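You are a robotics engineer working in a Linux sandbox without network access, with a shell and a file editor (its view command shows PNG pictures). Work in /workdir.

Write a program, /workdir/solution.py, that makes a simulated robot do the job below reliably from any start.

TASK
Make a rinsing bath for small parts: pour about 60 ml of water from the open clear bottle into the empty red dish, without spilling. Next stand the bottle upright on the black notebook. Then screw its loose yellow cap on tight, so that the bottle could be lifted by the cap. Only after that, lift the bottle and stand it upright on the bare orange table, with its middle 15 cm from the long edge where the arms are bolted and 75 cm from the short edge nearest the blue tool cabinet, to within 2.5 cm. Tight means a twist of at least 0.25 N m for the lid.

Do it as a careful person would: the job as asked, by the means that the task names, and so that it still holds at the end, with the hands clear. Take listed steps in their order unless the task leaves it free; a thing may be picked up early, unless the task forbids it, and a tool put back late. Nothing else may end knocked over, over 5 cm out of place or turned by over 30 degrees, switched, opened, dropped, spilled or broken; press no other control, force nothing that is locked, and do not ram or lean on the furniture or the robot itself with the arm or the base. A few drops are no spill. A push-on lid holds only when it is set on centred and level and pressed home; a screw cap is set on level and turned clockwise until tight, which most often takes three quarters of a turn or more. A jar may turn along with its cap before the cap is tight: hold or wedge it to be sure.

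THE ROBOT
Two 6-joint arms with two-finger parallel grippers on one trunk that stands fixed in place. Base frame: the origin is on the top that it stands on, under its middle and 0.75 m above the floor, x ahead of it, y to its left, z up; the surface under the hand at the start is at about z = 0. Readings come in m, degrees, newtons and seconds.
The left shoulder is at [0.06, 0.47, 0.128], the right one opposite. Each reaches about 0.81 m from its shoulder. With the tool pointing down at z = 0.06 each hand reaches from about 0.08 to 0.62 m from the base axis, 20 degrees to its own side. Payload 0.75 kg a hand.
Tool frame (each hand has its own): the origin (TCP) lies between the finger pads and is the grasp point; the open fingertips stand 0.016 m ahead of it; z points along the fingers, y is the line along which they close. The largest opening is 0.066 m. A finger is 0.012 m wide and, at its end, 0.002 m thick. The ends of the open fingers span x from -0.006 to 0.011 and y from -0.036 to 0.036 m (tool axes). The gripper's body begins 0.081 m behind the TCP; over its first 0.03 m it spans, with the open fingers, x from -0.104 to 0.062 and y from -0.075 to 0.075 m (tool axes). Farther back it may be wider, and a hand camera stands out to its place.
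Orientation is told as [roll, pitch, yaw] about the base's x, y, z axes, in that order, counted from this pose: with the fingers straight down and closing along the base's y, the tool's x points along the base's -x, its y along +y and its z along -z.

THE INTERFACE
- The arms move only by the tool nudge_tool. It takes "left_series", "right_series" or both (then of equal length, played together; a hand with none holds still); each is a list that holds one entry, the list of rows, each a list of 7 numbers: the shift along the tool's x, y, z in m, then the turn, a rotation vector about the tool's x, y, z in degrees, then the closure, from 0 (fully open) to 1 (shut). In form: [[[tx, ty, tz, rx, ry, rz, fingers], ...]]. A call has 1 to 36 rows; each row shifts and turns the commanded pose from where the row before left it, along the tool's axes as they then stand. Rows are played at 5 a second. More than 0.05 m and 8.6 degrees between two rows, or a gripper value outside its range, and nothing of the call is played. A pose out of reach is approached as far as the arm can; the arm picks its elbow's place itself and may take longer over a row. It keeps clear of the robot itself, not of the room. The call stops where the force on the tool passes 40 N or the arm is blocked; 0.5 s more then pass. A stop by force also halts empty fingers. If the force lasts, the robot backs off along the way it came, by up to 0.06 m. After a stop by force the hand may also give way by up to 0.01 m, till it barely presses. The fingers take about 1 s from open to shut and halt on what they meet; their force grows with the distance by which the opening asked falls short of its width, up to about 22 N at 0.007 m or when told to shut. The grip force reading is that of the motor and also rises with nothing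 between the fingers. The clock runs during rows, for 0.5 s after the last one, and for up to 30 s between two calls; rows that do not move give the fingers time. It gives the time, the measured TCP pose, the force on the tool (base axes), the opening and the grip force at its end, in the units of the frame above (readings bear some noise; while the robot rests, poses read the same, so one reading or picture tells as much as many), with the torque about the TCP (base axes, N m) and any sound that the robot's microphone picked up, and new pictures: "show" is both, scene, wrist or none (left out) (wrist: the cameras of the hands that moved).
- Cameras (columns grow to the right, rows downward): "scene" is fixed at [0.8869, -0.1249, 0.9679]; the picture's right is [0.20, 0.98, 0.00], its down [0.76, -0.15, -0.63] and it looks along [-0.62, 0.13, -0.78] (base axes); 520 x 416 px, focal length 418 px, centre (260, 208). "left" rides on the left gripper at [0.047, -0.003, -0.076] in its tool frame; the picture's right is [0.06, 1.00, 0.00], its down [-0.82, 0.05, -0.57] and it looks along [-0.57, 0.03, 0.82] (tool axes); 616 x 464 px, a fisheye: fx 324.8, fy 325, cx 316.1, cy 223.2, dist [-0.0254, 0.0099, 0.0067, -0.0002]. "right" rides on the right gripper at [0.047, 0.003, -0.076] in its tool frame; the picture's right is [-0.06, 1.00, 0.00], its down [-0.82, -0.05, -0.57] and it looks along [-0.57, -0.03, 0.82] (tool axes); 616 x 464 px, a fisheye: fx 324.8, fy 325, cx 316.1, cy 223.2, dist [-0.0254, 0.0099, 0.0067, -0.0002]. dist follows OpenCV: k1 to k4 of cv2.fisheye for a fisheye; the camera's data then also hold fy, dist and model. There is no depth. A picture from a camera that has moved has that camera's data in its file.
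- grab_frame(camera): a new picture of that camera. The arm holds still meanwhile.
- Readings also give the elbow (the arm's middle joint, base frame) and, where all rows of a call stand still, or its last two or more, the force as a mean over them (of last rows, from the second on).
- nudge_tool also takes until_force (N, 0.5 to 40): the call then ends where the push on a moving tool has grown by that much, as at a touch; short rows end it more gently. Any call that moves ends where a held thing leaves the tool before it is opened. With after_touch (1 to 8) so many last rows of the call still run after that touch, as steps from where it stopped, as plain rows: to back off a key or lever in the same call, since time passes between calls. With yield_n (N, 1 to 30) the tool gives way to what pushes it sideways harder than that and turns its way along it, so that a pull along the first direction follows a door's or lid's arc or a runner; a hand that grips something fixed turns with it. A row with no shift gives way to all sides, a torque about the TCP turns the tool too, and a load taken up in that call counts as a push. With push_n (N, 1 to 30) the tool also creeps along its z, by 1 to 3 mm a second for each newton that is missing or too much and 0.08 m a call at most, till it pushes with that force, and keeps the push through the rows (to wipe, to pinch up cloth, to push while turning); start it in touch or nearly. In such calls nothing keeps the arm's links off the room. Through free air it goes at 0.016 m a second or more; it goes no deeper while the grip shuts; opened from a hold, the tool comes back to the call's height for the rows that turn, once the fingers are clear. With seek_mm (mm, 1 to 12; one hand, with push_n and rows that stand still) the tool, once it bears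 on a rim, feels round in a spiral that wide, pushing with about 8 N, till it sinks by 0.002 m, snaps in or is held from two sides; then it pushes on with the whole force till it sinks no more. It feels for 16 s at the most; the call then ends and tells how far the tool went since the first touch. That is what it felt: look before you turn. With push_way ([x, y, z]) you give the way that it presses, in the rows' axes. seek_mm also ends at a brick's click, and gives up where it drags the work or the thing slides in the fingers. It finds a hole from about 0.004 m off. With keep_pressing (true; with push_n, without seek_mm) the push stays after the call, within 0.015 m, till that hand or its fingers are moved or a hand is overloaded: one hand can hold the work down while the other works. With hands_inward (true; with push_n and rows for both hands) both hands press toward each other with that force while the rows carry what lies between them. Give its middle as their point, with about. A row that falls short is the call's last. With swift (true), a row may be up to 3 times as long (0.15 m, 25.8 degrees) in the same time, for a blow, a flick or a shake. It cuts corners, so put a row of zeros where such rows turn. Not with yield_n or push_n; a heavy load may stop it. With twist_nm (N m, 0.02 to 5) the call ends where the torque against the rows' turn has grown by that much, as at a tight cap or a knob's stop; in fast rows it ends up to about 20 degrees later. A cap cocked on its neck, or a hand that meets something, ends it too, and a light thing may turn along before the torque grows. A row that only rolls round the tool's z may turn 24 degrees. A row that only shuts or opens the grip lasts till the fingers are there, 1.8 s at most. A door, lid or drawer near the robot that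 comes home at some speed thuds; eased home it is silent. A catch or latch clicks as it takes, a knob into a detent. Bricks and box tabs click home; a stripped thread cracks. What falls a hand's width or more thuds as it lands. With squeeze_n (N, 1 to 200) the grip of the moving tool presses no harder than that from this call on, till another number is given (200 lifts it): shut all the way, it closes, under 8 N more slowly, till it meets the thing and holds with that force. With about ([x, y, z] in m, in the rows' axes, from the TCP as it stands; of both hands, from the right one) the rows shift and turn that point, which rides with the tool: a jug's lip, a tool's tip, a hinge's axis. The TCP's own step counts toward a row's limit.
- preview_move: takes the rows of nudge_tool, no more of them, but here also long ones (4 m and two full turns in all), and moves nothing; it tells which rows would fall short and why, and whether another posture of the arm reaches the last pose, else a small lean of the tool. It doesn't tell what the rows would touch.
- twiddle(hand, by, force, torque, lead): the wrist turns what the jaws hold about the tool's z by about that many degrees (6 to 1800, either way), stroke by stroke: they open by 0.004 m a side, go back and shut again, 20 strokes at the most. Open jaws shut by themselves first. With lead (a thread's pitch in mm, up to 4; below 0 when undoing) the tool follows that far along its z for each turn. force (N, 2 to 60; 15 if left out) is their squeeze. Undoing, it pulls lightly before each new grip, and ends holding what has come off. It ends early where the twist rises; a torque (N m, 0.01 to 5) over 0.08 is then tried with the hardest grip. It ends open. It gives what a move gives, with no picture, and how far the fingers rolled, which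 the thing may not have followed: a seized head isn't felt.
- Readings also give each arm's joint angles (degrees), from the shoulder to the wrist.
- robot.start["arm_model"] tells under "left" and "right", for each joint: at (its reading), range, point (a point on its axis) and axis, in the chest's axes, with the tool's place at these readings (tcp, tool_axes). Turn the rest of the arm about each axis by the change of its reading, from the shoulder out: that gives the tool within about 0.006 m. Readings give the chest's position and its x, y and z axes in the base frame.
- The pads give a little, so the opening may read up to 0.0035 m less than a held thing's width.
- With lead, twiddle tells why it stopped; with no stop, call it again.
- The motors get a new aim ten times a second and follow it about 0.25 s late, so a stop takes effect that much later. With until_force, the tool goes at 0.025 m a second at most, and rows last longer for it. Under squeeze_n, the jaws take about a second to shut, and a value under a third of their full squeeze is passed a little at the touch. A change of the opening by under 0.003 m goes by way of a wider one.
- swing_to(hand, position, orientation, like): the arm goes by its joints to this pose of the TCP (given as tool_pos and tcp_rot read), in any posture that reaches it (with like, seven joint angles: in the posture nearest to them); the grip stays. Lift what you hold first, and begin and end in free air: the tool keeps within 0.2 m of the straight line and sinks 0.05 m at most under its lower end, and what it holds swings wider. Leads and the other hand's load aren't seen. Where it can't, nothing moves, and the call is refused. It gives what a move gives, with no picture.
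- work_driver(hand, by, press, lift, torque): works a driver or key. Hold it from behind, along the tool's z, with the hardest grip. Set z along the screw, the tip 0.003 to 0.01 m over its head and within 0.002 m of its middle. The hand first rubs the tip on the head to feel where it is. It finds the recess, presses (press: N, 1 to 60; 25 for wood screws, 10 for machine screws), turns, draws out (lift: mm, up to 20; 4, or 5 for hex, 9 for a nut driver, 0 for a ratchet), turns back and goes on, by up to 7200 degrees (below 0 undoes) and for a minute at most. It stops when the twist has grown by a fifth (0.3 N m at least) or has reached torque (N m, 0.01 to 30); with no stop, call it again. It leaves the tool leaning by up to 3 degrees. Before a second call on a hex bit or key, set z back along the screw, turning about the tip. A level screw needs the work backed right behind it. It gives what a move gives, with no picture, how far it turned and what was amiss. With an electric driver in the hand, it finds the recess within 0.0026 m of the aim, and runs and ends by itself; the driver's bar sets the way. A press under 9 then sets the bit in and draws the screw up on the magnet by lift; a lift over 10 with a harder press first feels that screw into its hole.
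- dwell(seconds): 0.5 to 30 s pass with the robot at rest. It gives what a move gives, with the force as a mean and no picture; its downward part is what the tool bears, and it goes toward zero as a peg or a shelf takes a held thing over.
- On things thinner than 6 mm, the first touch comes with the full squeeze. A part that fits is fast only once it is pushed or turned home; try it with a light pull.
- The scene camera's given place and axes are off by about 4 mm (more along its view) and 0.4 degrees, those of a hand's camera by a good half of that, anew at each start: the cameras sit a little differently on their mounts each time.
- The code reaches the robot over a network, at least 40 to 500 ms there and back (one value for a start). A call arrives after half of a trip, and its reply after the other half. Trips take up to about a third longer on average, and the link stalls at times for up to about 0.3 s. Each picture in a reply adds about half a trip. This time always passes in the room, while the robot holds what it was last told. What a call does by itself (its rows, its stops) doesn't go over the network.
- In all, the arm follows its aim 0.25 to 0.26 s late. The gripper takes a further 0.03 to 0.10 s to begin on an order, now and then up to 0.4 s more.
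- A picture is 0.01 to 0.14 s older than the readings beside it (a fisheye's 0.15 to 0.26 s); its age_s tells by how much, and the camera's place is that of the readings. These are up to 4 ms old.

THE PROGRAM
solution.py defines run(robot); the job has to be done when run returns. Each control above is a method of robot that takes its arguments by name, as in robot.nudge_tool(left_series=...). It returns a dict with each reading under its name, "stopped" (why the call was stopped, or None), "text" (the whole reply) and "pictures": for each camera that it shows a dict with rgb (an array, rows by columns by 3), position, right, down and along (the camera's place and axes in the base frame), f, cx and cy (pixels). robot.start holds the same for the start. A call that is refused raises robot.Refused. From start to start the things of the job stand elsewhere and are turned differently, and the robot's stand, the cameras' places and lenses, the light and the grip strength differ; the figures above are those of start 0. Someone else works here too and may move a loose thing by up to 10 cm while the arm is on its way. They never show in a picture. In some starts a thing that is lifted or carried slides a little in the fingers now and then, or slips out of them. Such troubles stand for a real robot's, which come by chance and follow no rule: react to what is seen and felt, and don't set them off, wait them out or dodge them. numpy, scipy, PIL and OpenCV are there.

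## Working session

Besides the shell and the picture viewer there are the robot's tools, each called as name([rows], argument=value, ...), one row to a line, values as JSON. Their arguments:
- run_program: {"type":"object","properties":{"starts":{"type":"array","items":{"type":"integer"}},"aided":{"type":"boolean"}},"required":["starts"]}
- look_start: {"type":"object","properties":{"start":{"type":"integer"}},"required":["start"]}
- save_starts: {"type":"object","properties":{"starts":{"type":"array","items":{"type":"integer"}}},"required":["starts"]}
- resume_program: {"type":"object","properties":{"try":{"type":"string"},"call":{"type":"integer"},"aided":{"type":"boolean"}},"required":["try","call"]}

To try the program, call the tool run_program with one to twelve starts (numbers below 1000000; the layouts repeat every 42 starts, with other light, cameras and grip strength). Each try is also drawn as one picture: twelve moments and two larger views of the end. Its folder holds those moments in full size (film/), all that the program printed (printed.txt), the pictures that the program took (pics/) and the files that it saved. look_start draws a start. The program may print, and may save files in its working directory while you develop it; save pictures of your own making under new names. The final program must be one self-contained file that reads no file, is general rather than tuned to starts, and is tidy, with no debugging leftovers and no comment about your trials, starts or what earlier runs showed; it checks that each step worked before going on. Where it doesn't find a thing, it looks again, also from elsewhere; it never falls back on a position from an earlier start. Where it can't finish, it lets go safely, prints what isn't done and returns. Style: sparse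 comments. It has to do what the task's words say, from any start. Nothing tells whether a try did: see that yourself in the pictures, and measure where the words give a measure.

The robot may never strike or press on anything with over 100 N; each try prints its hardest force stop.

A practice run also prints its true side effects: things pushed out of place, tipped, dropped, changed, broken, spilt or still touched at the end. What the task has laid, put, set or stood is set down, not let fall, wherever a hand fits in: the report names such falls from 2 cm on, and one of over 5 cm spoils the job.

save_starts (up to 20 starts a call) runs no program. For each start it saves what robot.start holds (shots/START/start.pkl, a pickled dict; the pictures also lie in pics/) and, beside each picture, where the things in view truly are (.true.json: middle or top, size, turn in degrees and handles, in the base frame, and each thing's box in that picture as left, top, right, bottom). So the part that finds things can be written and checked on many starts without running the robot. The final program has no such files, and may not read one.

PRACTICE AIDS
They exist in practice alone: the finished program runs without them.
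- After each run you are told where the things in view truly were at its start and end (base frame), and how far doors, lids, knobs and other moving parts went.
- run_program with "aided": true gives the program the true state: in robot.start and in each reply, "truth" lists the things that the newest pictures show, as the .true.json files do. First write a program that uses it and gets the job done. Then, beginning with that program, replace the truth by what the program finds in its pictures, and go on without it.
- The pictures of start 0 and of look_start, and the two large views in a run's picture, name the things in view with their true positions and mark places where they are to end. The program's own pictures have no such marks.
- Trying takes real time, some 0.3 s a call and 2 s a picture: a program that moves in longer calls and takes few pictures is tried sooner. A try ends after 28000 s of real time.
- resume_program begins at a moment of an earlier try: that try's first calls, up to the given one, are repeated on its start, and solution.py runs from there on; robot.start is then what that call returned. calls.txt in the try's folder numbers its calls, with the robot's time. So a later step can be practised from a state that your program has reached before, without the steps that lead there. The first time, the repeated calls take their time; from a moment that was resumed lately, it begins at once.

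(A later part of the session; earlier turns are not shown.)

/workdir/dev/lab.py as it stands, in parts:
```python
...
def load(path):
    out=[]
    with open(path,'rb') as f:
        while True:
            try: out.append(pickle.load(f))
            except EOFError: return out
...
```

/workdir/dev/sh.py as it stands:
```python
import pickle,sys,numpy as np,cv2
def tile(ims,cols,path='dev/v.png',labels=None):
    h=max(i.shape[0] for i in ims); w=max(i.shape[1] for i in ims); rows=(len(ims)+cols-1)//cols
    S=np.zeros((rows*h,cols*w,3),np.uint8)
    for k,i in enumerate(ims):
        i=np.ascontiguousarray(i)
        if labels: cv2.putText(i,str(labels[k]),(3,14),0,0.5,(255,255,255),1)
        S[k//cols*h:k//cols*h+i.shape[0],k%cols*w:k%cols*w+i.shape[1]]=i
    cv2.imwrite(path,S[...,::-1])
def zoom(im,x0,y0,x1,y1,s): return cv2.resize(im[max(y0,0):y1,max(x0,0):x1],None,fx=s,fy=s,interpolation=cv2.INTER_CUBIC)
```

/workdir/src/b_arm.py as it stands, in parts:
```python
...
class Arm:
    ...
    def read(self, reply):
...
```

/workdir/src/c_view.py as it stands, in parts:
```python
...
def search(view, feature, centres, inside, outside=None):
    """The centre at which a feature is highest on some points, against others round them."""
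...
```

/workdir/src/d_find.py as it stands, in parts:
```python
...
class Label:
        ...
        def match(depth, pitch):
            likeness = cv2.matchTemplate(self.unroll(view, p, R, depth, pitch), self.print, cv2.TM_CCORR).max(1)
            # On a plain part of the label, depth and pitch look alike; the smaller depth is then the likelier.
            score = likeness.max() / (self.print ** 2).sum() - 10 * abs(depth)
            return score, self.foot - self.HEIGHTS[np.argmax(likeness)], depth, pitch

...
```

run_program(starts=[23,27,19,26,35,36], aided=true)

```text
start 23: the program ran to its end; ended at 521 s after 395 calls; force stops 0; side effects: none; picture: runs/040_start23/film.png
truly, at the start (base frame, m): water bottle middle [0.079, -0.112, 0.107], turned -24.0 degrees; red parts dish middle [0.209, -0.242, 0.023], turned -99.0 degrees; notebook middle [0.38, -0.31, 0.013], turned -143.0 degrees; table front strip top [-0.01, 0.2, 0.0], turned -90.0 degrees; front port wheel middle [0.405, 0.426, 0.144], turned to -0.0 degrees (shut 0.0, open 360.0); mouse cord middle [0.337, 0.5, 0.006]; mouse scroll wheel middle [0.316, 0.294, 0.025], turned to 0.0 degrees (shut 0.0, open 360.0); computer mouse middle [0.307, 0.263, 0.019], turned -106.0 degrees; pliers middle [0.239, -0.628, 0.008], turned -10.0 degrees; small cutting mat middle [0.44, -0.226, 0.005], turned -89.0 degrees; marker pen middle [0.22, -0.705, 0.009], turned -6.0 degrees; battery pack middle [0.42, -0.72, 0.024], turned -80.0 degrees; short cross screwdriver middle [0.646, -0.477, 0.017], turned -3.0 degrees; medium flat screwdriver middle [0.659, -0.507, 0.017], turned -3.0 degrees; rear port wheel middle [0.354, -0.04, 0.178], turned to -0.0 degrees (shut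 0.0, open 360.0); pendant reverse key middle [0.256, 0.791, 0.033], slid to -0.0 (shut 0.0, open 0.002)
truly, at the end (base frame, m): water bottle middle [0.005, -0.197, 0.107], turned -144.0 degrees; red parts dish middle [0.209, -0.242, 0.023], turned -99.0 degrees; notebook middle [0.38, -0.31, 0.013], turned -143.0 degrees; table front strip top [-0.01, 0.2, 0.0], turned -90.0 degrees; mouse cord middle [0.337, 0.5, 0.006]; mouse scroll wheel middle [0.316, 0.294, 0.025], turned to 0.0 degrees (shut 0.0, open 360.0); computer mouse middle [0.307, 0.263, 0.019], turned -106.0 degrees; pliers middle [0.239, -0.628, 0.008], turned -10.0 degrees; small cutting mat middle [0.44, -0.226, 0.005], turned -89.0 degrees; short cross screwdriver middle [0.646, -0.477, 0.017], turned -3.0 degrees; medium flat screwdriver middle [0.659, -0.507, 0.017], turned -3.0 degrees; battery pack middle [0.42, -0.72, 0.024], turned -80.0 degrees; lid middle [0.005, -0.197, 0.21], turned 54.0 degrees; rear port wheel middle [0.354, -0.04, 0.178], turned to -0.0 degrees (shut 0.0, open 360.0); marker pen middle [0.22, -0.705, 0.009], turned -6.0 degrees
truly, parts that move: front port wheel turns from 0 (shut) to 360 (open) degrees: -0 at the start, -0 to -0 on the way, -0 at the end; mouse scroll wheel turns from 0 (shut) to 360 (open) degrees: 0 at the start, 0 to 0 on the way, 0 at the end; rear port wheel turns from 0 (shut) to 360 (open) degrees: -0 at the start, -0 to -0 on the way, -0 at the end; pendant reverse key slides from 0 (shut) to 2 (open) mm: -0 at the start, -0 to -0 on the way, -0 at the end; red stop button slides from 0 (shut) to 6 (open) mm: 0 at the start, 0 to 0 on the way, 0 at the end
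* locate cap the bottle is not at its place
* take bottle the fingers did not close on the bottle
ok 122 -18 0.37

start 27: the program ran to its end; ended at 451 s after 330 calls; force stops 0; side effects: none; picture: runs/040_start27/film.png
truly, at the start (base frame, m): water bottle middle [0.032, -0.217, 0.107], turned 4.0 degrees; red parts dish middle [0.23, -0.357, 0.023], turned -90.0 degrees; notebook middle [0.408, -0.284, 0.013], turned 69.0 degrees; table front strip top [0.04, 0.15, 0.0], turned -90.0 degrees; front port wheel middle [0.455, 0.376, 0.144], turned to -0.0 degrees (shut 0.0, open 360.0); mouse cord middle [0.387, 0.45, 0.006]; mouse scroll wheel middle [0.365, 0.244, 0.025], turned to 0.0 degrees (shut 0.0, open 360.0); pendant reverse key middle [0.306, 0.741, 0.033], slid to -0.0 (shut 0.0, open 0.002); computer mouse middle [0.357, 0.213, 0.019], turned -106.0 degrees; pliers middle [0.29, -0.678, 0.008], turned -10.0 degrees; pendant power knob middle [0.258, 0.764, 0.037], turned to 0.0 degrees (shut 0.0, open 90.0); rear port wheel middle [0.404, -0.09, 0.178], turned to -0.0 degrees (shut 0.0, open 360.0); pendant spin key middle [0.302, 0.77, 0.033], slid to -0.0 (shut 0.0, open 0.002); radio pendant middle [0.327, 0.774, 0.015], turned -82.0 degrees; small cutting mat middle [0.49, -0.276, 0.005], turned -89.0 degrees; lid middle [0.08, -0.3, 0.007], turned -90.0 degrees
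truly, at the end (base frame, m): water bottle middle [0.044, -0.253, 0.107], turned -85.0 degrees; red parts dish middle [0.23, -0.357, 0.023], turned -90.0 degrees; notebook middle [0.409, -0.283, 0.013], turned 69.0 degrees; table front strip top [0.04, 0.15, 0.0], turned -90.0 degrees; front port wheel middle [0.455, 0.376, 0.144], turned to -0.0 degrees (shut 0.0, open 360.0); mouse cord middle [0.387, 0.45, 0.006]; lid middle [0.044, -0.253, 0.21], turned 100.0 degrees; computer mouse middle [0.357, 0.213, 0.019], turned -106.0 degrees; rear port wheel middle [0.404, -0.09, 0.178], turned to -0.0 degrees (shut 0.0, open 360.0); pliers middle [0.29, -0.678, 0.008], turned -10.0 degrees; small cutting mat middle [0.49, -0.276, 0.005], turned -89.0 degrees
truly, parts that move: front port wheel turns from 0 (shut) to 360 (open) degrees: -0 at the start, -0 to -0 on the way, -0 at the end; mouse scroll wheel turns from 0 (shut) to 360 (open) degrees: 0 at the start, 0 to 0 on the way, 0 at the end; pendant reverse key slides from 0 (shut) to 2 (open) mm: -0 at the start, -0 to -0 on the way, -0 at the end; pendant power knob turns from 0 (shut) to 90 (open) degrees: 0 at the start, 0 to 0 on the way, 0 at the end; rear port wheel turns from 0 (shut) to 360 (open) degrees: -0 at the start, -0 to -0 on the way, -0 at the end; pendant spin key slides from 0 (shut) to 2 (open) mm: -0 at the start, -0 to -0 on the way, -0 at the end; pendant forward key slides from 0 (shut) to 2 (open) mm: -0 at the start, -0 to -0 on the way, -0 at the end; battery isolator knob turns from 0 (shut) to 90 (open) degrees: 90 at the start, 90 to 90 on the way, 90 at the end
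ok 58 -18 0.355

start 19: the program ran to its end; ended at 526 s after 342 calls; force stops 0; side effects: none; picture: runs/040_start19/film.png
truly, at the start (base frame, m): water bottle middle [0.03, -0.136, 0.107], turned 58.0 degrees; red parts dish middle [0.237, -0.363, 0.023], turned 86.0 degrees; notebook middle [0.408, -0.241, 0.013], turned 69.0 degrees; table front strip top [0.04, 0.2, 0.0], turned -90.0 degrees; front port wheel middle [0.455, 0.426, 0.144], turned to -0.0 degrees (shut 0.0, open 360.0); mouse cord middle [0.387, 0.5, 0.006]; mouse scroll wheel middle [0.366, 0.294, 0.025], turned to 0.0 degrees (shut 0.0, open 360.0); computer mouse middle [0.357, 0.263, 0.019], turned -106.0 degrees; rear port wheel middle [0.404, -0.04, 0.178], turned to -0.0 degrees (shut 0.0, open 360.0); green wire spool middle [0.572, 0.425, 0.056], turned -90.0 degrees; lid middle [0.08, -0.25, 0.007], turned -90.0 degrees; small cutting mat middle [0.49, -0.226, 0.005], turned -89.0 degrees; pliers middle [0.289, -0.628, 0.008], turned -10.0 degrees; pendant reverse key middle [0.306, 0.791, 0.033], slid to -0.0 (shut 0.0, open 0.002)
truly, at the end (base frame, m): water bottle middle [0.051, -0.197, 0.107], turned -28.0 degrees; red parts dish middle [0.237, -0.363, 0.023], turned 86.0 degrees; notebook middle [0.408, -0.24, 0.013], turned 69.0 degrees; table front strip top [0.04, 0.2, 0.0], turned -90.0 degrees; front port wheel middle [0.455, 0.426, 0.144], turned to -0.0 degrees (shut 0.0, open 360.0); lid middle [0.051, -0.197, 0.21], turned 93.0 degrees; mouse cord middle [0.387, 0.5, 0.006]; mouse scroll wheel middle [0.366, 0.294, 0.025], turned to 0.0 degrees (shut 0.0, open 360.0); computer mouse middle [0.357, 0.263, 0.019], turned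 -106.0 degrees; rear port wheel middle [0.404, -0.04, 0.178], turned to -0.0 degrees (shut 0.0, open 360.0); green wire spool middle [0.572, 0.425, 0.056], turned -90.0 degrees; small cutting mat middle [0.49, -0.226, 0.005], turned -89.0 degrees; pliers middle [0.289, -0.628, 0.008], turned -10.0 degrees
truly, parts that move: front port wheel turns from 0 (shut) to 360 (open) degrees: -0 at the start, -0 to -0 on the way, -0 at the end; mouse scroll wheel turns from 0 (shut) to 360 (open) degrees: 0 at the start, 0 to 0 on the way, 0 at the end; rear port wheel turns from 0 (shut) to 360 (open) degrees: -0 at the start, -0 to -0 on the way, -0 at the end; pendant reverse key slides from 0 (shut) to 2 (open) mm: -0 at the start, -0 to -0 on the way, -0 at the end; battery isolator knob turns from 0 (shut) to 90 (open) degrees: 90 at the start, 90 to 90 on the way, 90 at the end; red stop button slides from 0 (shut) to 6 (open) mm: 0 at the start, 0 to 0 on the way, 0 at the end
ok 60 -18 0.35

start 26: the program ran to its end; ended at 493 s after 353 calls; force stops 0; side effects: none; picture: runs/040_start26/film.png
truly, at the start (base frame, m): water bottle middle [0.107, -0.104, 0.107], turned -44.0 degrees; red parts dish middle [0.23, -0.358, 0.023], turned -90.0 degrees; notebook middle [0.418, -0.374, 0.013], turned 91.0 degrees; table front strip top [0.04, 0.15, 0.0], turned -90.0 degrees; front port wheel middle [0.455, 0.376, 0.144], turned to -0.0 degrees (shut 0.0, open 360.0); mouse cord middle [0.387, 0.45, 0.006]; rear port wheel middle [0.404, -0.09, 0.178], turned to -0.0 degrees (shut 0.0, open 360.0); small cutting mat middle [0.49, -0.276, 0.005], turned -89.0 degrees; mouse scroll wheel middle [0.365, 0.244, 0.025], turned to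 0.0 degrees (shut 0.0, open 360.0); lid middle [0.08, -0.3, 0.007], turned -90.0 degrees; pendant reverse key middle [0.306, 0.741, 0.033], slid to -0.0 (shut 0.0, open 0.002); computer mouse middle [0.357, 0.213, 0.019], turned -106.0 degrees; pendant power knob middle [0.259, 0.764, 0.037], turned to 0.0 degrees (shut 0.0, open 90.0); pendant spin key middle [0.302, 0.77, 0.033], slid to -0.0 (shut 0.0, open 0.002); radio pendant middle [0.327, 0.774, 0.015], turned -82.0 degrees; pliers middle [0.289, -0.678, 0.008], turned -10.0 degrees
truly, at the end (base frame, m): water bottle middle [0.052, -0.259, 0.107], turned -94.0 degrees; red parts dish middle [0.23, -0.358, 0.023], turned -90.0 degrees; notebook middle [0.418, -0.374, 0.013], turned 91.0 degrees; table front strip top [0.04, 0.15, 0.0], turned -90.0 degrees; front port wheel middle [0.455, 0.376, 0.144], turned to -0.0 degrees (shut 0.0, open 360.0); lid middle [0.052, -0.259, 0.21], turned 40.0 degrees; mouse cord middle [0.387, 0.45, 0.006]; rear port wheel middle [0.404, -0.09, 0.178], turned to -0.0 degrees (shut 0.0, open 360.0); small cutting mat middle [0.49, -0.276, 0.005], turned -89.0 degrees; mouse scroll wheel middle [0.365, 0.244, 0.025], turned to 0.0 degrees (shut 0.0, open 360.0); computer mouse middle [0.357, 0.213, 0.019], turned -106.0 degrees; pliers middle [0.289, -0.678, 0.008], turned -10.0 degrees
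truly, parts that move: front port wheel turns from 0 (shut) to 360 (open) degrees: -0 at the start, -0 to -0 on the way, -0 at the end; rear port wheel turns from 0 (shut) to 360 (open) degrees: -0 at the start, -0 to -0 on the way, -0 at the end; mouse scroll wheel turns from 0 (shut) to 360 (open) degrees: 0 at the start, 0 to 0 on the way, 0 at the end; pendant reverse key slides from 0 (shut) to 2 (open) mm: -0 at the start, -0 to -0 on the way, -0 at the end; pendant power knob turns from 0 (shut) to 90 (open) degrees: 0 at the start, 0 to 0 on the way, 0 at the end; pendant spin key slides from 0 (shut) to 2 (open) mm: -0 at the start, -0 to -0 on the way, -0 at the end; pendant forward key slides from 0 (shut) to 2 (open) mm: -0 at the start, -0 to -0 on the way, -0 at the end
* take bottle the bottle has slid in the fingers
ok 61 -18 0.34

start 35: the program ran to its end; ended at 608 s after 455 calls; force stops 1, the hardest at 40 N; side effects: none; picture: runs/040_start35/film.png
truly, at the start (base frame, m): water bottle middle [0.129, -0.097, 0.107], turned 104.0 degrees; red parts dish middle [0.23, -0.358, 0.023], turned -90.0 degrees; notebook middle [0.48, -0.272, 0.013], turned 99.0 degrees; table front strip top [0.04, 0.15, 0.0], turned -90.0 degrees; front port wheel middle [0.455, 0.376, 0.144], turned to -0.0 degrees (shut 0.0, open 360.0); mouse cord middle [0.387, 0.45, 0.006]; mouse scroll wheel middle [0.365, 0.244, 0.025], turned to 0.0 degrees (shut 0.0, open 360.0); pliers middle [0.289, -0.678, 0.008], turned -10.0 degrees; pendant reverse key middle [0.306, 0.741, 0.033], slid to -0.0 (shut 0.0, open 0.002); rear port wheel middle [0.404, -0.09, 0.178], turned to -0.0 degrees (shut 0.0, open 360.0); computer mouse middle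 [0.357, 0.213, 0.019], turned -106.0 degrees; small cutting mat middle [0.49, -0.276, 0.005], turned -89.0 degrees; lid middle [0.08, -0.3, 0.007], turned -90.0 degrees; pendant power knob middle [0.259, 0.764, 0.037], turned to 0.0 degrees (shut 0.0, open 90.0); pendant spin key middle [0.302, 0.77, 0.033], slid to -0.0 (shut 0.0, open 0.002); radio pendant middle [0.327, 0.774, 0.015], turned -82.0 degrees
truly, at the end (base frame, m): water bottle middle [0.051, -0.252, 0.107], turned -2.0 degrees; red parts dish middle [0.23, -0.357, 0.023], turned -90.0 degrees; notebook middle [0.48, -0.271, 0.013], turned 98.0 degrees; table front strip top [0.04, 0.15, 0.0], turned -90.0 degrees; lid middle [0.051, -0.252, 0.21], turned 66.0 degrees; mouse cord middle [0.387, 0.45, 0.006]; rear port wheel middle [0.404, -0.09, 0.178], turned to -0.0 degrees (shut 0.0, open 360.0); small cutting mat middle [0.49, -0.276, 0.005], turned -89.0 degrees; pliers middle [0.289, -0.678, 0.008], turned -10.0 degrees; computer mouse middle [0.357, 0.213, 0.019], turned -106.0 degrees
truly, parts that move: front port wheel turns from 0 (shut) to 360 (open) degrees: -0 at the start, -0 to -0 on the way, -0 at the end; mouse scroll wheel turns from 0 (shut) to 360 (open) degrees: 0 at the start, 0 to 0 on the way, 0 at the end; pendant reverse key slides from 0 (shut) to 2 (open) mm: -0 at the start, -0 to -0 on the way, -0 at the end; rear port wheel turns from 0 (shut) to 360 (open) degrees: -0 at the start, -0 to -0 on the way, -0 at the end; pendant power knob turns from 0 (shut) to 90 (open) degrees: 0 at the start, 0 to 0 on the way, 0 at the end; pendant spin key slides from 0 (shut) to 2 (open) mm: -0 at the start, -0 to -0 on the way, -0 at the end; pendant forward key slides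 from 0 (shut) to 2 (open) mm: -0 at the start, -0 to -0 on the way, -0 at the end; red stop button slides from 0 (shut) to 6 (open) mm: 0 at the start, 0 to 0 on the way, 0 at the end
* take bottle the bottle has slid in the fingers
ok 56 -55 0.32

start 36: the program ran to its end; ended at 509 s after 333 calls; force stops 0; side effects: none; picture: runs/040_start36/film.png
truly, at the start (base frame, m): water bottle middle [0.138, -0.124, 0.107], turned 45.0 degrees; red parts dish middle [0.23, -0.308, 0.023], turned -90.0 degrees; notebook middle [0.406, -0.2, 0.013], turned 163.0 degrees; table front strip top [0.04, 0.2, 0.0], turned -90.0 degrees; front port wheel middle [0.455, 0.426, 0.144], turned to -0.0 degrees (shut 0.0, open 360.0); mouse cord middle [0.387, 0.5, 0.006]; mouse scroll wheel middle [0.366, 0.294, 0.025], turned to 0.0 degrees (shut 0.0, open 360.0); computer mouse middle [0.357, 0.263, 0.019], turned -106.0 degrees; rear port wheel middle [0.404, -0.04, 0.178], turned to -0.0 degrees (shut 0.0, open 360.0); small cutting mat middle [0.49, -0.226, 0.005], turned -89.0 degrees; pliers middle [0.289, -0.628, 0.008], turned -10.0 degrees; lid middle [0.08, -0.25, 0.007], turned -90.0 degrees; pendant reverse key middle [0.306, 0.791, 0.033], slid to -0.0 (shut 0.0, open 0.002); marker pen middle [0.27, -0.705, 0.009], turned -6.0 degrees; short cross screwdriver middle [0.696, -0.477, 0.017], turned -3.0 degrees
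truly, at the end (base frame, m): water bottle middle [0.053, -0.205, 0.107], turned -29.0 degrees; red parts dish middle [0.23, -0.307, 0.023], turned -90.0 degrees; notebook middle [0.405, -0.199, 0.013], turned 163.0 degrees; table front strip top [0.04, 0.2, 0.0], turned -90.0 degrees; mouse cord middle [0.387, 0.5, 0.006]; mouse scroll wheel middle [0.366, 0.294, 0.025], turned to 0.0 degrees (shut 0.0, open 360.0); lid middle [0.053, -0.205, 0.21], turned 87.0 degrees; rear port wheel middle [0.404, -0.04, 0.178], turned to -0.0 degrees (shut 0.0, open 360.0); computer mouse middle [0.357, 0.263, 0.019], turned -106.0 degrees; small cutting mat middle [0.49, -0.226, 0.005], turned -89.0 degrees; pliers middle [0.289, -0.628, 0.008], turned -10.0 degrees; short cross screwdriver middle [0.696, -0.477, 0.017], turned -3.0 degrees; marker pen middle [0.27, -0.705, 0.009], turned -6.0 degrees
truly, parts that move: front port wheel turns from 0 (shut) to 360 (open) degrees: -0 at the start, -0 to -0 on the way, -0 at the end; mouse scroll wheel turns from 0 (shut) to 360 (open) degrees: 0 at the start, 0 to 0 on the way, 0 at the end; rear port wheel turns from 0 (shut) to 360 (open) degrees: -0 at the start, -0 to -0 on the way, -0 at the end; pendant reverse key slides from 0 (shut) to 2 (open) mm: -0 at the start, -0 to -0 on the way, -0 at the end; red stop button slides from 0 (shut) to 6 (open) mm: 0 at the start, 0 to 0 on the way, 0 at the end; battery isolator knob turns from 0 (shut) to 90 (open) degrees: 90 at the start, 90 to 90 on the way, 90 at the end
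ok 59 -18 0.37
```

```bash
cd /workdir && grep -nE "^==|TILT|VOLUME|water |hold|FAILED|END|moved|  pic" runs/040_start23/notes.txt | cut -c1-170 | awk '/== pour/{p=1} /== notebook/{p=0} p' ; grep -nE "^==|FAILED|END|hold|bar|cap side" runs/040_start23/notes.txt | tail -42 | cut -c1-150
```

```text
171:== pour
175:  pic 17 left ('bottle', [0.29, -0.33, 0.163], -11.0, 42) ('lid', [0.03, -0.25, 0.007], -90.0, 0)
177:moved dish [-0.     0.001  0.     0.136  0.062  0.   ]
181:  pic 18 left ('bottle', [0.283, -0.325, 0.127], 5.0, 65) ('lid', [0.03, -0.25, 0.007], -90.0, 0)
184:    water [-22.33] [0.77]
185:  pic 19 right ('bottle', [0.283, -0.325, 0.127], 5.0, 65) ('lid', [0.03, -0.25, 0.007], -90.0, 0)
186:    hold 0.68 height 78.0 depth 0.0 pitch 20.0
188:TILT 78.0
190:  pic 20 left ('bottle', [0.28, -0.326, 0.114], 11.0, 70) ('lid', [0.03, -0.25, 0.007], -90.0, 0)
193:    water [-24.25] [0.7]
194:VOLUME 0.0
195:  pic 21 right ('bottle', [0.28, -0.326, 0.114], 11.0, 70) ('lid', [0.03, -0.25, 0.007], -90.0, 0)
196:    hold 0.67 height 78.0 depth 0.0 pitch 20.0
198:TILT 79.5
200:  pic 22 left ('bottle', [0.28, -0.326, 0.111], 14.0, 72) ('lid', [0.03, -0.25, 0.007], -90.0, 0)
203:    water [-22.75] [0.77]
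204:VOLUME 0.0
205:  pic 23 right ('bottle', [0.28, -0.326, 0.111], 14.0, 72) ('lid', [0.03, -0.25, 0.007], -90.0, 0)
206:    hold 0.64 height 79.0 depth -1.0 pitch 18.0
208:TILT 81.0
210:  pic 24 left ('bottle', [0.279, -0.325, 0.107], 16.0, 74) ('lid', [0.03, -0.25, 0.007], -90.0, 0)
213:    water [-22.33] [0.67]
214:VOLUME 0.0
215:  pic 25 right ('bottle', [0.279, -0.325, 0.107], 16.0, 74) ('lid', [0.03, -0.25, 0.007], -90.0, 0)
216:    hold 0.66 height 78.5 depth 0.0 pitch 18.0
218:TILT 82.5
220:  pic 26 left ('bottle', [0.279, -0.325, 0.104], 19.0, 75) ('lid', [0.03, -0.25, 0.007], -90.0, 0)
223:    water [-19.98] [0.65]
224:VOLUME 0.0
225:  pic 27 right ('bottle', [0.279, -0.325, 0.104], 19.0, 75) ('lid', [0.03, -0.25, 0.007], -90.0, 0)
226:    hold 0.68 height 78.5 depth 0.0 pitch 18.0
228:TILT 84.0
230:  pic 28 left ('bottle', [0.279, -0.324, 0.103], 22.0, 77) ('lid', [0.03, -0.25, 0.007], -90.0, 0)
233:    water [-28.27] [8.44]
234:VOLUME 28.3
235:  pic 29 right ('bottle', [0.279, -0.324, 0.103], 22.0, 77) ('lid', [0.03, -0.25, 0.007], -90.0, 0)
236:    hold 0.73 height 78.5 depth 0.0 pitch 18.0
238:TILT 84.91042364346131
240:  pic 30 left ('bottle', [0.279, -0.324, 0.098], 27.0, 82) ('lid', [0.03, -0.25, 0.007], -90.0, 0)
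243:    water [-18.88] [9.01]
244:VOLUME 122.2
246:  pic 31 right ('bottle', [0.303, -0.346, 0.209], -22.0, 5) ('lid', [0.03, -0.25, 0.007], -90.0, 0)
247:    hold 0.69 height 78.0 depth 0.0 pitch 15.0
293:== locate cap
298:== take cap
377:== seat cap
399:== on neck
445:== screw
472:== tighten
539:== locate cap
545:== take bottle
550:    cap side [0.012 0.004 0.004] 102.93
551:    cap side fit [0.0066 0.0044 0.0031] 0.88
556:    cap side [ 0.004 -0.002  0.006] 113.36
557:    cap side fit [-0.0022 -0.0009  0.0057] 0.92
566:    hold 0.93 height 78.0 depth 0.0 pitch 20.0
569:    hold 0.89 height 78.0 depth 0.0 pitch 20.0
570:== carry
573:    hold 0.67 height 83.0 depth -2.0 pitch 23.0
578:    hold 0.67 height 83.0 depth -2.0 pitch 23.0
601:== locate cap
606:END [ 0.0178 -0.0083  0.    ] [-0.0055 -0.1946  0.    ]
607:FAILED the bottle is not at its place
609:== recover
610:== locate cap
615:== take bottle
620:    cap side [-0.012  0.002 -0.002] 90.64
621:    cap side fit [-0.0302  0.0053 -0.0022] 0.61
625:    cap side [0.012 0.    0.   ] 87.04
626:    cap side fit [0.0092 0.0027 0.0003] 0.53
632:FAILED the fingers did not close on the bottle
634:== recover
638:== locate cap
643:== take bottle
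649:    cap side [0.012 0.002 0.002] 104.76
650:    cap side fit [0.0094 0.0019 0.0026] 0.9
655:    cap side [0.008 0.    0.006] 107.19
656:    cap side fit [-0.0025  0.0002  0.0049] 0.92
665:    hold 0.86 height 77.0 depth -2.0 pitch 25.0
668:    hold 0.85 height 77.0 depth -2.0 pitch 25.0
669:== carry
672:    hold 0.85 height 77.0 depth -2.0 pitch 25.0
677:    hold 0.86 height 77.0 depth -2.0 pitch 25.0
695:== locate cap
700:END [ 0.0063 -0.0052  0.    ] [-0.0055 -0.1946  0.    ]
```

```bash
cd /workdir && sed -n 226,247p runs/040_start23/notes.txt | cut -c1-260; cat > dev/p1.py <<'E'
import glob,re,sys
for d in sorted(glob.glob('runs/0[34]*')):
    try: T=open(d+'/notes.txt').read()
    except: continue
    if '== pour' not in T: continue
    for seg in T.split('== pour')[1:]:
        seg=seg.split('\n==')[0]
        h=re.findall(r'hold [\d.]+ height ([\d.]+) depth ([-\d.]+) pitch ([-\d.]+)',seg)
        t=re.findall(r'TILT ([\d.]+)',seg); v=re.findall(r'VOLUME ([\d.]+)',seg)
        tr=re.findall(r"left \('bottle', \[.*?\], [-\d.]+, (\d+)\)",seg)[2:]
        print(d[5:],' '.join(f"{float(a):.1f}/{(int(c)+7-float(a)):+.0f}:{float(b):.0f}" for a,b,c in zip(t,v,tr) if float(b)>0 or a==t[0]),'| p',','.join(x[2][:-2] for x in h))
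E
python dev/p1.py
```

```text
    hold 0.68 height 78.5 depth 0.0 pitch 18.0
  . 6 r t 143.0 p [ 0.2996 -0.3541  0.0989] e [ 0.1  1.3 -0.9] [-0.2  0.   0.4] q [ 36.1 -12.4 131.5 -14.1  57.3 -94.2] F [8.0, 4.2, -0.8] Tz -0.06 S [0 0 0] lag [ 0.28 -0.84  0.21 -0.11 -0.14  0.15] w 0.0597 26.6 
TILT 84.0
  . 4 r t 148.1 p [ 0.2972 -0.3543  0.1   ] e [2.5 1.5 0.4] [0.3 0.4 0. ] q [  31.5  -12.5  130.5   -6.7   58.1 -102.8] F [-6.9, -2.3, -8.0] Tz 0.01 S [0 0 0] lag [-0.43 -0.58 -0.4   0.65  0.07 -0.6 ] w 0.0597 26.3 
  pic 28 left ('bottle', [0.279, -0.324, 0.103], 22.0, 77) ('lid', [0.03, -0.25, 0.007], -90.0, 0)
    dish search [ 0.2033 -0.211   0.0608] 0.25
    dish [ 0.2034 -0.2405  0.0501 -1.4744 -1.1149  0.    ] 0.88 1.0
    water [-28.27] [8.44]
VOLUME 28.3
  pic 29 right ('bottle', [0.279, -0.324, 0.103], 22.0, 77) ('lid', [0.03, -0.25, 0.007], -90.0, 0)
    hold 0.73 height 78.5 depth 0.0 pitch 18.0
  . 4 r t 154.7 p [ 0.3    -0.3539  0.0995] e [-0.3  1.1 -1.5] [-0.3  0.2  0.2] q [ 36.7 -12.5 131.6 -15.2  57.2 -93.2] F [8.4, 5.2, -0.6] Tz -0.1 S [0 0 0] lag [ 0.29 -0.72  0.21 -0.08 -0.03  0.34] w 0.0592 24.9 
TILT 84.91042364346131
  . 4 r t 159.6 p [ 0.2968 -0.3551  0.0974] e [2.9 2.2 1.6] [0.2 0.5 0. ] q [  32.1  -12.6  131.2   -7.8   57.2 -101.6] F [-4.6, -1.2, -9.6] Tz 0.05 S [0 0 0] lag [-0.34 -0.45 -0.79  0.7   0.5  -0.58] w 0.0592 25.8 
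  pic 30 left ('bottle', [0.279, -0.324, 0.098], 27.0, 82) ('lid', [0.03, -0.25, 0.007], -90.0, 0)
    dish search [ 0.2033 -0.211   0.0608] 0.24
    dish [ 0.2031 -0.2406  0.0502 -1.4593 -1.0948  0.    ] 0.88 0.98
    water [-18.88] [9.01]
VOLUME 122.2
  . 26 r t 170.0 p [ 0.2964 -0.3527  0.1753] e [ 3.3 -0.2 -2.3] [ 0.9  1.2 -0.1] q [  -2.6   11.4  112.7   45.1  107.9 -146.1] F [-13.5, 2.2, -3.1] Tz -0.16 S [0 0 0] lag [-0.27  0.3  -0.23  0.68  0.48 -0.13] w 0.0592 25.6 
  pic 31 right ('bottle', [0.303, -0.346, 0.209], -22.0, 5) ('lid', [0.03, -0.25, 0.007], -90.0, 0)
    hold 0.69 height 78.0 depth 0.0 pitch 15.0
030_start0 78.0/+1:0 82.5/+0:25 83.8/+1:51 83.4/+1:52 83.8/+0:68 | p 20,20,20,20,20,20,20,20
030_start13 78.0/+1:0 82.5/+0:22 84.0/+1:53 83.3/+1:52 83.9/+0:60 | p 20,20,21,21,21,20,20,20
030_start3 78.0/-1:0 84.0/+0:29 84.9/+0:58 | p 20,21,18,19,19,18,18
030_start6 78.0/+0:0 84.0/+0:30 84.8/+0:51 84.5/+0:51 85.1/-0:64 | p 20,20,19,20,20,20,20,20,20
033_start10 78.0/-2:0 85.5/-2:19 87.0/-2:51 87.1/-2:56 87.2/-2:57 | p 24,26,26,26,26,26,26,26,26,24
033_start11 78.0/+1:0 82.5/+2:26 83.6/+1:53 83.7/+1:62 | p 19,20,20,20,18,18,19
033_start12 78.0/-2:0 84.0/-1:18 85.5/-2:41 85.9/-1:59 | p 18,17,17,17,17,18,15,21
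033_start3 78.0/+0:0 84.0/+0:32 84.6/+0:53 84.7/+0:61 | p 20,20,20,18,18,19,19,19
033_start8 78.0/+0:0 82.5/+0:18 | p 19,19,19,19,19
033_start8 78.0/+0:44 | p 20,20
033_start8  | p 
033_start8  | p 20
033_start9 78.0/-1:0 84.0/-1:17 85.5/-2:41 85.8/-1:52 86.0/-1:57 | p 23,23,23,22,22,22,23,23,23
038_start14 78.0/+0:0 82.5/+0:16 84.0/+0:40 84.3/+1:50 84.6/+0:62 | p 19,20,20,20,20,20,20,20
038_start15 78.0/-1:0 84.0/-1:18 85.5/-0:45 85.6/-1:60 | p 20,20,20,20,20,18,18,20
038_start17 78.0/+0:0 82.5/+0:18 84.0/+0:49 84.1/+1:51 84.5/+0:58 | p 20,17,17,17,17,17,17,20
038_start18 78.0/+0:0 84.0/+0:28 84.9/+0:53 85.0/-0:59 | p 20,20,20,20,20,20,20,20
038_start19 78.0/+1:0 82.5/+0:21 84.0/+0:45 84.1/+1:56 84.2/+1:57 | p 20,20,20,20,20,20,20,20
038_start21 78.0/+0:0 84.0/+0:43 84.1/-0:52 84.3/-0:59 | p 20,20,20,17,18,18,18,18
039_start19 78.0/+0:0 84.0/+0:35 84.3/-0:40 85.3/-0:61 | p 20,20,20,20,20,20,20,20
039_start22 78.0/+0:0 84.0/+0:34 84.3/-0:51 84.4/+1:58 | p 20,20,20,20,20,20,20,20
039_start23 78.0/-4:0 87.0/-4:22 88.5/-4:52 88.6/-4:60 | p 23,23,23,23,23,23,23,22,22,26
039_start24 78.0/-1:0 78.0/-1:0 84.0/-1:20 85.5/-2:48 85.6/-2:57 | p 25,23,23,23,23,23,23,23,25
039_start25 78.0/+1:0 82.5/+0:18 84.0/+1:49 84.1/+1:59 | p 20,20,20,20,20,20,20
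039_start26 78.0/-1:0 84.0/-1:25 85.2/-0:48 85.3/-0:60 | p 20,20,20,20,20,20,20,20
039_start27 78.0/+1:0 82.5/+0:22 84.0/+1:56 84.1/+1:61 | p 20,20,20,20,20,20,20
039_start29 78.0/+0:0 82.5/+0:18 84.0/+0:41 84.3/+1:53 84.4/+1:60 | p 20,20,20,20,20,20,18,20
039_start30 78.0/+1:0 82.5/+0:27 83.5/+1:50 83.6/+1:58 | p 22,22,20,20,20,20,23
039_start31 78.0/+0:0 82.5/+0:18 84.0/+1:45 84.1/+1:59 | p 19,17,18,18,17,16,19
039_start32 78.0/+0:0 84.0/+1:48 84.1/+2:64 | p 20,20,20,19,19,19,17
039_start34 78.0/+1:0 82.5/+0:21 84.0/+1:50 84.1/+1:53 84.4/+1:64 | p 20,20,20,20,20,20,17,20
040_start19 78.0/+0:0 84.0/+0:35 84.3/+1:55 84.4/+1:55 84.7/+0:60 | p 20,20,20,20,20,20,20,20,20
040_start23 78.0/-1:0 84.0/+0:28 84.9/+4:122 | p 20,20,18,18,18,18,15
040_start26 78.0/-1:0 84.0/-1:24 85.3/-0:55 85.4/-0:62 | p 24,24,24,24,24,24,24,24
040_start27 78.0/+0:0 84.0/+0:42 84.1/-0:53 84.2/+1:55 84.5/+1:58 | p 20,20,20,20,20,20,20,20,20
040_start35 78.0/+1:0 82.5/+0:19 84.0/+1:44 84.1/+1:56 | p 20,20,20,20,20,20,20
040_start36 78.0/+0:0 84.0/-1:22 85.5/-0:53 85.6/-1:60 | p 20,20,20,20,20,20,20,20
```

```bash
cd /workdir && cat > dev/p2.py <<'E'
import glob,re,sys
for d in sorted(glob.glob('runs/0[34]*')):
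    try: T=open(d+'/notes.txt').read().split('\n')
    except: continue
    out=[]; w=None; tg=''; ws=[]; h0=None
    for l in T:
        if l.startswith('=='): tg=l[3:]
        m=re.match(r'  \. \d+ r .* w ([\d.]+) ([\d.]+)',l)
        if m:
            w=float(m[1]); ws.append(w)
            if w>0.064 or w<0.05: ws=[]; h0=None
        m=re.search(r'hold [\d.]+ height ([\d.]+) depth ([-\d.]+) pitch ([-\d.]+)',l)
        if m and ws:
            h=[float(x) for x in m.groups()]
            if h0:
                dw=(max(ws)-min(ws))*1000
                if dw>0.25 or abs(h[0]-h0[0])>2 or abs(h[2]-h0[2])>2: out.append(f"{tg[:5]} dw{dw:.1f} h{h[0]-h0[0]:+.0f} d{h[1]-h0[1]:+.0f} p{h[2]-h0[2]:+.0f}")
            h0=h; ws=ws[-1:]
    if out: print(d[5:],'; '.join(out))
E
python dev/p2.py; grep -E "^  \. [0-9]+ r" runs/040_start23/notes.txt | awk '{for(i=1;i<=NF;i++) if($i=="w") printf "%s ", $(i+1)}' | cut -c200-500
```

```text
030_start3 pour dw0.0 h+2 d-2 p-3; pour dw0.5 h-1 d+1 p+1
030_start6 pour dw0.3 h+0 d+0 p+0; take  dw0.0 h-2 d+2 p+3
033_start10 pour dw0.0 h+6 d+0 p+4; pour dw0.5 h+0 d+0 p+0; pour dw0.3 h+0 d+0 p+0; noteb dw0.0 h+3 d+0 p+3; noteb dw0.1 h+4 d+0 p+1
033_start11 pour dw0.6 h+1 d-1 p-1
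033_start12 pour dw0.2 h+2 d-2 p-3; pour dw0.7 h-3 d+2 p+6
033_start9 take  dw0.3 h+0 d+0 p+0; pour dw0.2 h+3 d+0 p+2; pour dw0.3 h+0 d+0 p+0; pour dw0.3 h+0 d+0 p-1
038_start14 pour dw0.4 h+0 d+0 p+0
038_start17 pour dw0.0 h+2 d-2 p-3; pour dw0.0 h-2 d+2 p+3
038_start18 pour dw0.3 h+0 d+0 p+0
038_start21 pour dw0.3 h+0 d+0 p+0; pour dw0.0 h+2 d-2 p-3
039_start23 take  dw1.6 h+48 d-2 p+0; pour dw0.3 h+2 d-1 p+3; pour dw0.1 h+0 d+3 p+4
039_start24 take  dw0.0 h+4 d+0 p+3; pour dw0.0 h+4 d+0 p+2; take  dw0.3 h+0 d+0 p+0; carry dw0.0 h+13 d-1 p+3
039_start25 pour dw0.3 h+0 d+0 p+0; noteb dw0.5 h+0 d-2 p+1
039_start30 pour dw0.1 h-0 d-1 p+3; noteb dw0.5 h+0 d+0 p+0; recov dw0.5 h+0 d+0 p+0
039_start31 pour dw0.2 h-2 d+2 p+3; noteb dw0.7 h-4 d+5 p+7; noteb dw0.0 h-2 d+4 p+5
039_start34 pour dw0.4 h+0 d+0 p+0; pour dw0.0 h+2 d-2 p-3; pour dw0.0 h-2 d+2 p+3
040_start23 pour dw0.5 h-0 d+0 p-3; carry dw0.5 h+5 d-2 p+3
040_start26 pour dw0.0 h+6 d+3 p+4; noteb dw0.2 h+4 d+0 p+2; take  dw5.6 h+38 d-1 p-20
040_start35 take  dw0.5 h+53 d+0 p+3
597 0.0597 0.0597 0.0597 0.0597 0.0597 0.0597 0.0597 0.0597 0.0597 0.0597 0.0592 0.0592 0.0592 0.0592 0.0592 0.0592 0.0592 0.0592 0.0592 0.0592 0.0592 0.0592 0.0592 0.0592 0.0592 0.0592 0.0592 0.0592 0.0592 0.0592 0.0592 0.0592 0.0658 0.0658 0.0658 0.0658 0.0658 0.0658 0.0658 0.0658 0.0658 0.0658 0.0
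```

```bash
cd /workdir && cat > dev/p3.py <<'E'
from lab import *
for d in sys.argv[1:]:
    L=load(glob.glob('runs/'+d)[0]+'/log.pkl'); print(d); last=None
    for i,e in enumerate(L):
        T={t['name']:t for t in e['truth'] or []}
        if e['side']=='right' and e['closure']==1 and e['width']>0.05 and 'water bottle' in T:
            b=T['water bottle']; c=(np.array(b['centre'])-e['p'])@e['R']
            pitch=np.degrees(np.arctan2(-e['R'][2,2],np.hypot(*e['R'][:2,2])))
            if e['R'][2,0]>0: pitch=180-pitch
            print('  ',i,e['tag'][:6],round(e['t']),(c*1000).round(0),'tool',round(pitch,1),'tilt',b.get('tilt'),'rel',round(pitch-b.get('tilt',0),1),e['width'])
E
python dev/p3.py 040_start23 040_start26 033_start10
```

```text
040_start23
   14 take b 69 [-28.  -3. -16.] tool 20.3 tilt 0 rel 20.3 0.0597
   15 take b 71 [-28.  -4. -15.] tool 21.3 tilt 3 rel 18.3 0.0597
   16 take b 74 [-28.  -5. -15.] tool 21.5 tilt 2 rel 19.5 0.0597
   19 pour 91 [-32.  -7.  -8.] tool 86.1 tilt 65 rel 21.1 0.0597
   21 pour 105 [-33.  -7.  -7.] tool 91.3 tilt 70 rel 21.3 0.0597
   23 pour 117 [-33.  -7.  -7.] tool 92.7 tilt 72 rel 20.7 0.0597
   25 pour 129 [-34.  -7.  -6.] tool 94.2 tilt 74 rel 20.2 0.0597
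   27 pour 140 [-34.  -7.  -6.] tool 95.6 tilt 75 rel 20.6 0.0597
   29 pour 153 [-35.  -7.  -6.] tool 97.2 tilt 77 rel 20.2 0.0597
   31 pour 170 [-31.  -9. -12.] tool 21.3 tilt 5 rel 16.3 0.0592
   32 notebo 182 [-32.  -7.  -2.] tool 15.2 tilt 0 rel 15.2 0.0592
   34 notebo 184 [-32.  -6.  -3.] tool 15.2 tilt 0 rel 15.2 0.0592
   66 take b 399 [-29.  -5. -10.] tool 20.0 tilt 0 rel 20.0 0.0579
   67 take b 401 [-30.  -5.  -9.] tool 21.2 tilt 3 rel 18.2 0.0579
   68 take b 404 [-29.  -7.  -9.] tool 21.3 tilt 3 rel 18.3 0.0579
   69 carry 410 [-19.  -3. -23.] tool 21.3 tilt 0 rel 21.3 0.0574
   70 carry 415 [-19.  -2. -22.] tool 22.6 tilt 1 rel 21.6 0.0572
   80 take b 486 [-27.  -1. -22.] tool 20.3 tilt 0 rel 20.3 0.058
   81 take b 488 [-23.  -2. -26.] tool 20.9 tilt 2 rel 18.9 0.0566
   82 take b 491 [-24.  -4. -26.] tool 20.8 tilt 2 rel 18.8 0.0566
   83 carry 493 [-23.  -4. -26.] tool 25.5 tilt 4 rel 21.5 0.0566
   84 carry 496 [-22.  -2. -26.] tool 24.8 tilt 3 rel 21.8 0.0566
040_start26
   14 take b 69 [-28.   6.  -9.] tool 20.0 tilt 0 rel 20.0 0.0583
   15 take b 71 [-27.   6.  -8.] tool 21.1 tilt 3 rel 18.1 0.0583
   16 take b 73 [-27.   5.  -8.] tool 21.3 tilt 3 rel 18.3 0.0583
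   19 pour 92 [-28.   7.  -3.] tool 86.2 tilt 61 rel 25.2 0.0583
   21 pour 107 [-29.   7.  -3.] tool 95.5 tilt 70 rel 25.5 0.0583
   23 pour 119 [-29.   8.  -3.] tool 97.1 tilt 72 rel 25.1 0.0583
   25 pour 131 [-29.   8.  -3.] tool 98.5 tilt 73 rel 25.5 0.0583
   27 pour 143 [-29.   8.  -3.] tool 100.0 tilt 75 rel 25.0 0.0583
   29 pour 155 [-29.   8.  -3.] tool 101.5 tilt 76 rel 25.5 0.0583
   31 pour 167 [-30.   8.  -4.] tool 102.8 tilt 78 rel 24.8 0.0583
   33 pour 183 [-25.   6.  -3.] tool 25.8 tilt 1 rel 24.8 0.0582
   34 notebo 194 [-16.   4.  -9.] tool 24.6 tilt 1 rel 23.6 0.0584
   36 notebo 197 [-16.   5.  -8.] tool 26.0 tilt 1 rel 25.0 0.0584
   64 take b 415 [-27.   5. -17.] tool 20.0 tilt 0 rel 20.0 0.0584
   65 take b 417 [-26.   5. -17.] tool 21.0 tilt 3 rel 18.0 0.0584
   66 take b 420 [50.  4. 10.] tool 20.8 tilt 1 rel 19.8 0.0528
   67 take b 420 [50.  4. 10.] tool 20.9 tilt 1 rel 19.9 0.0528
   68 recove 422 [50.  4. 11.] tool 20.9 tilt 1 rel 19.9 0.0528
   72 take b 452 [-26.   5. -17.] tool 19.8 tilt 0 rel 19.8 0.0587
   73 take b 454 [-26.   4. -16.] tool 21.0 tilt 3 rel 18.0 0.0587
   74 take b 456 [-26.   3. -16.] tool 21.3 tilt 3 rel 18.3 0.0587
   75 carry 464 [-30.   5.  -8.] tool 20.4 tilt 0 rel 20.4 0.0587
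   76 carry 467 [-30.   5.  -8.] tool 19.9 tilt 0 rel 19.9 0.0587
033_start10
   14 take b 67 [-29.  11.  -5.] tool 20.0 tilt 0 rel 20.0 0.059
   15 take b 69 [-28.  10.  -5.] tool 20.8 tilt 2 rel 18.8 0.059
   16 take b 71 [-28.  11.  -4.] tool 21.3 tilt 3 rel 18.3 0.059
   19 pour 90 [-32.   6.  -9.] tool 86.4 tilt 62 rel 24.4 0.059
   21 pour 105 [-32.   6.  -7.] tool 95.6 tilt 69 rel 26.6 0.0591
   23 pour 117 [-31.   6.  -8.] tool 97.2 tilt 70 rel 27.2 0.0591
   25 pour 129 [-31.   6.  -8.] tool 98.9 tilt 72 rel 26.9 0.0591
   27 pour 141 [-32.   7.  -9.] tool 100.1 tilt 73 rel 27.1 0.0591
   29 pour 154 [-32.   6.  -8.] tool 101.6 tilt 75 rel 26.6 0.059
   31 pour 166 [-31.   6.  -8.] tool 103.2 tilt 76 rel 27.2 0.059
   33 pour 178 [-32.   6.  -9.] tool 104.6 tilt 78 rel 26.6 0.059
   35 pour 189 [-31.   6.  -9.] tool 104.9 tilt 78 rel 26.9 0.059
   37 pour 204 [-25.   5.  -2.] tool 25.6 tilt 2 rel 23.6 0.059
   38 notebo 216 [-18.  12.  -6.] tool 25.1 tilt 3 rel 22.1 0.059
   40 notebo 219 [-14.  12.  -5.] tool 27.3 tilt 2 rel 25.3 0.0591
   85 take b 487 [-27.  12. -10.] tool 20.3 tilt 0 rel 20.3 0.0588
   86 take b 489 [-9. 12. -6.] tool 21.1 tilt 1 rel 20.1 0.0578
   87 take b 489 [-9. 12. -6.] tool 21.1 tilt 1 rel 20.1 0.0578
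   88 recove 491 [-8. 12. -7.] tool 21.1 tilt 1 rel 20.1 0.0578
   92 take b 520 [-25.  11. -10.] tool 20.4 tilt 0 rel 20.4 0.0587
   93 take b 522 [-25.  12. -10.] tool 21.4 tilt 2 rel 19.4 0.0587
   94 take b 525 [-26.  12. -10.] tool 21.3 tilt 2 rel 19.3 0.0587
   95 carry 531 [-27.   6.  -4.] tool 21.4 tilt 1 rel 20.4 0.0587
   96 carry 535 [-27.   6.  -4.] tool 19.8 tilt 1 rel 18.8 0.0587
```

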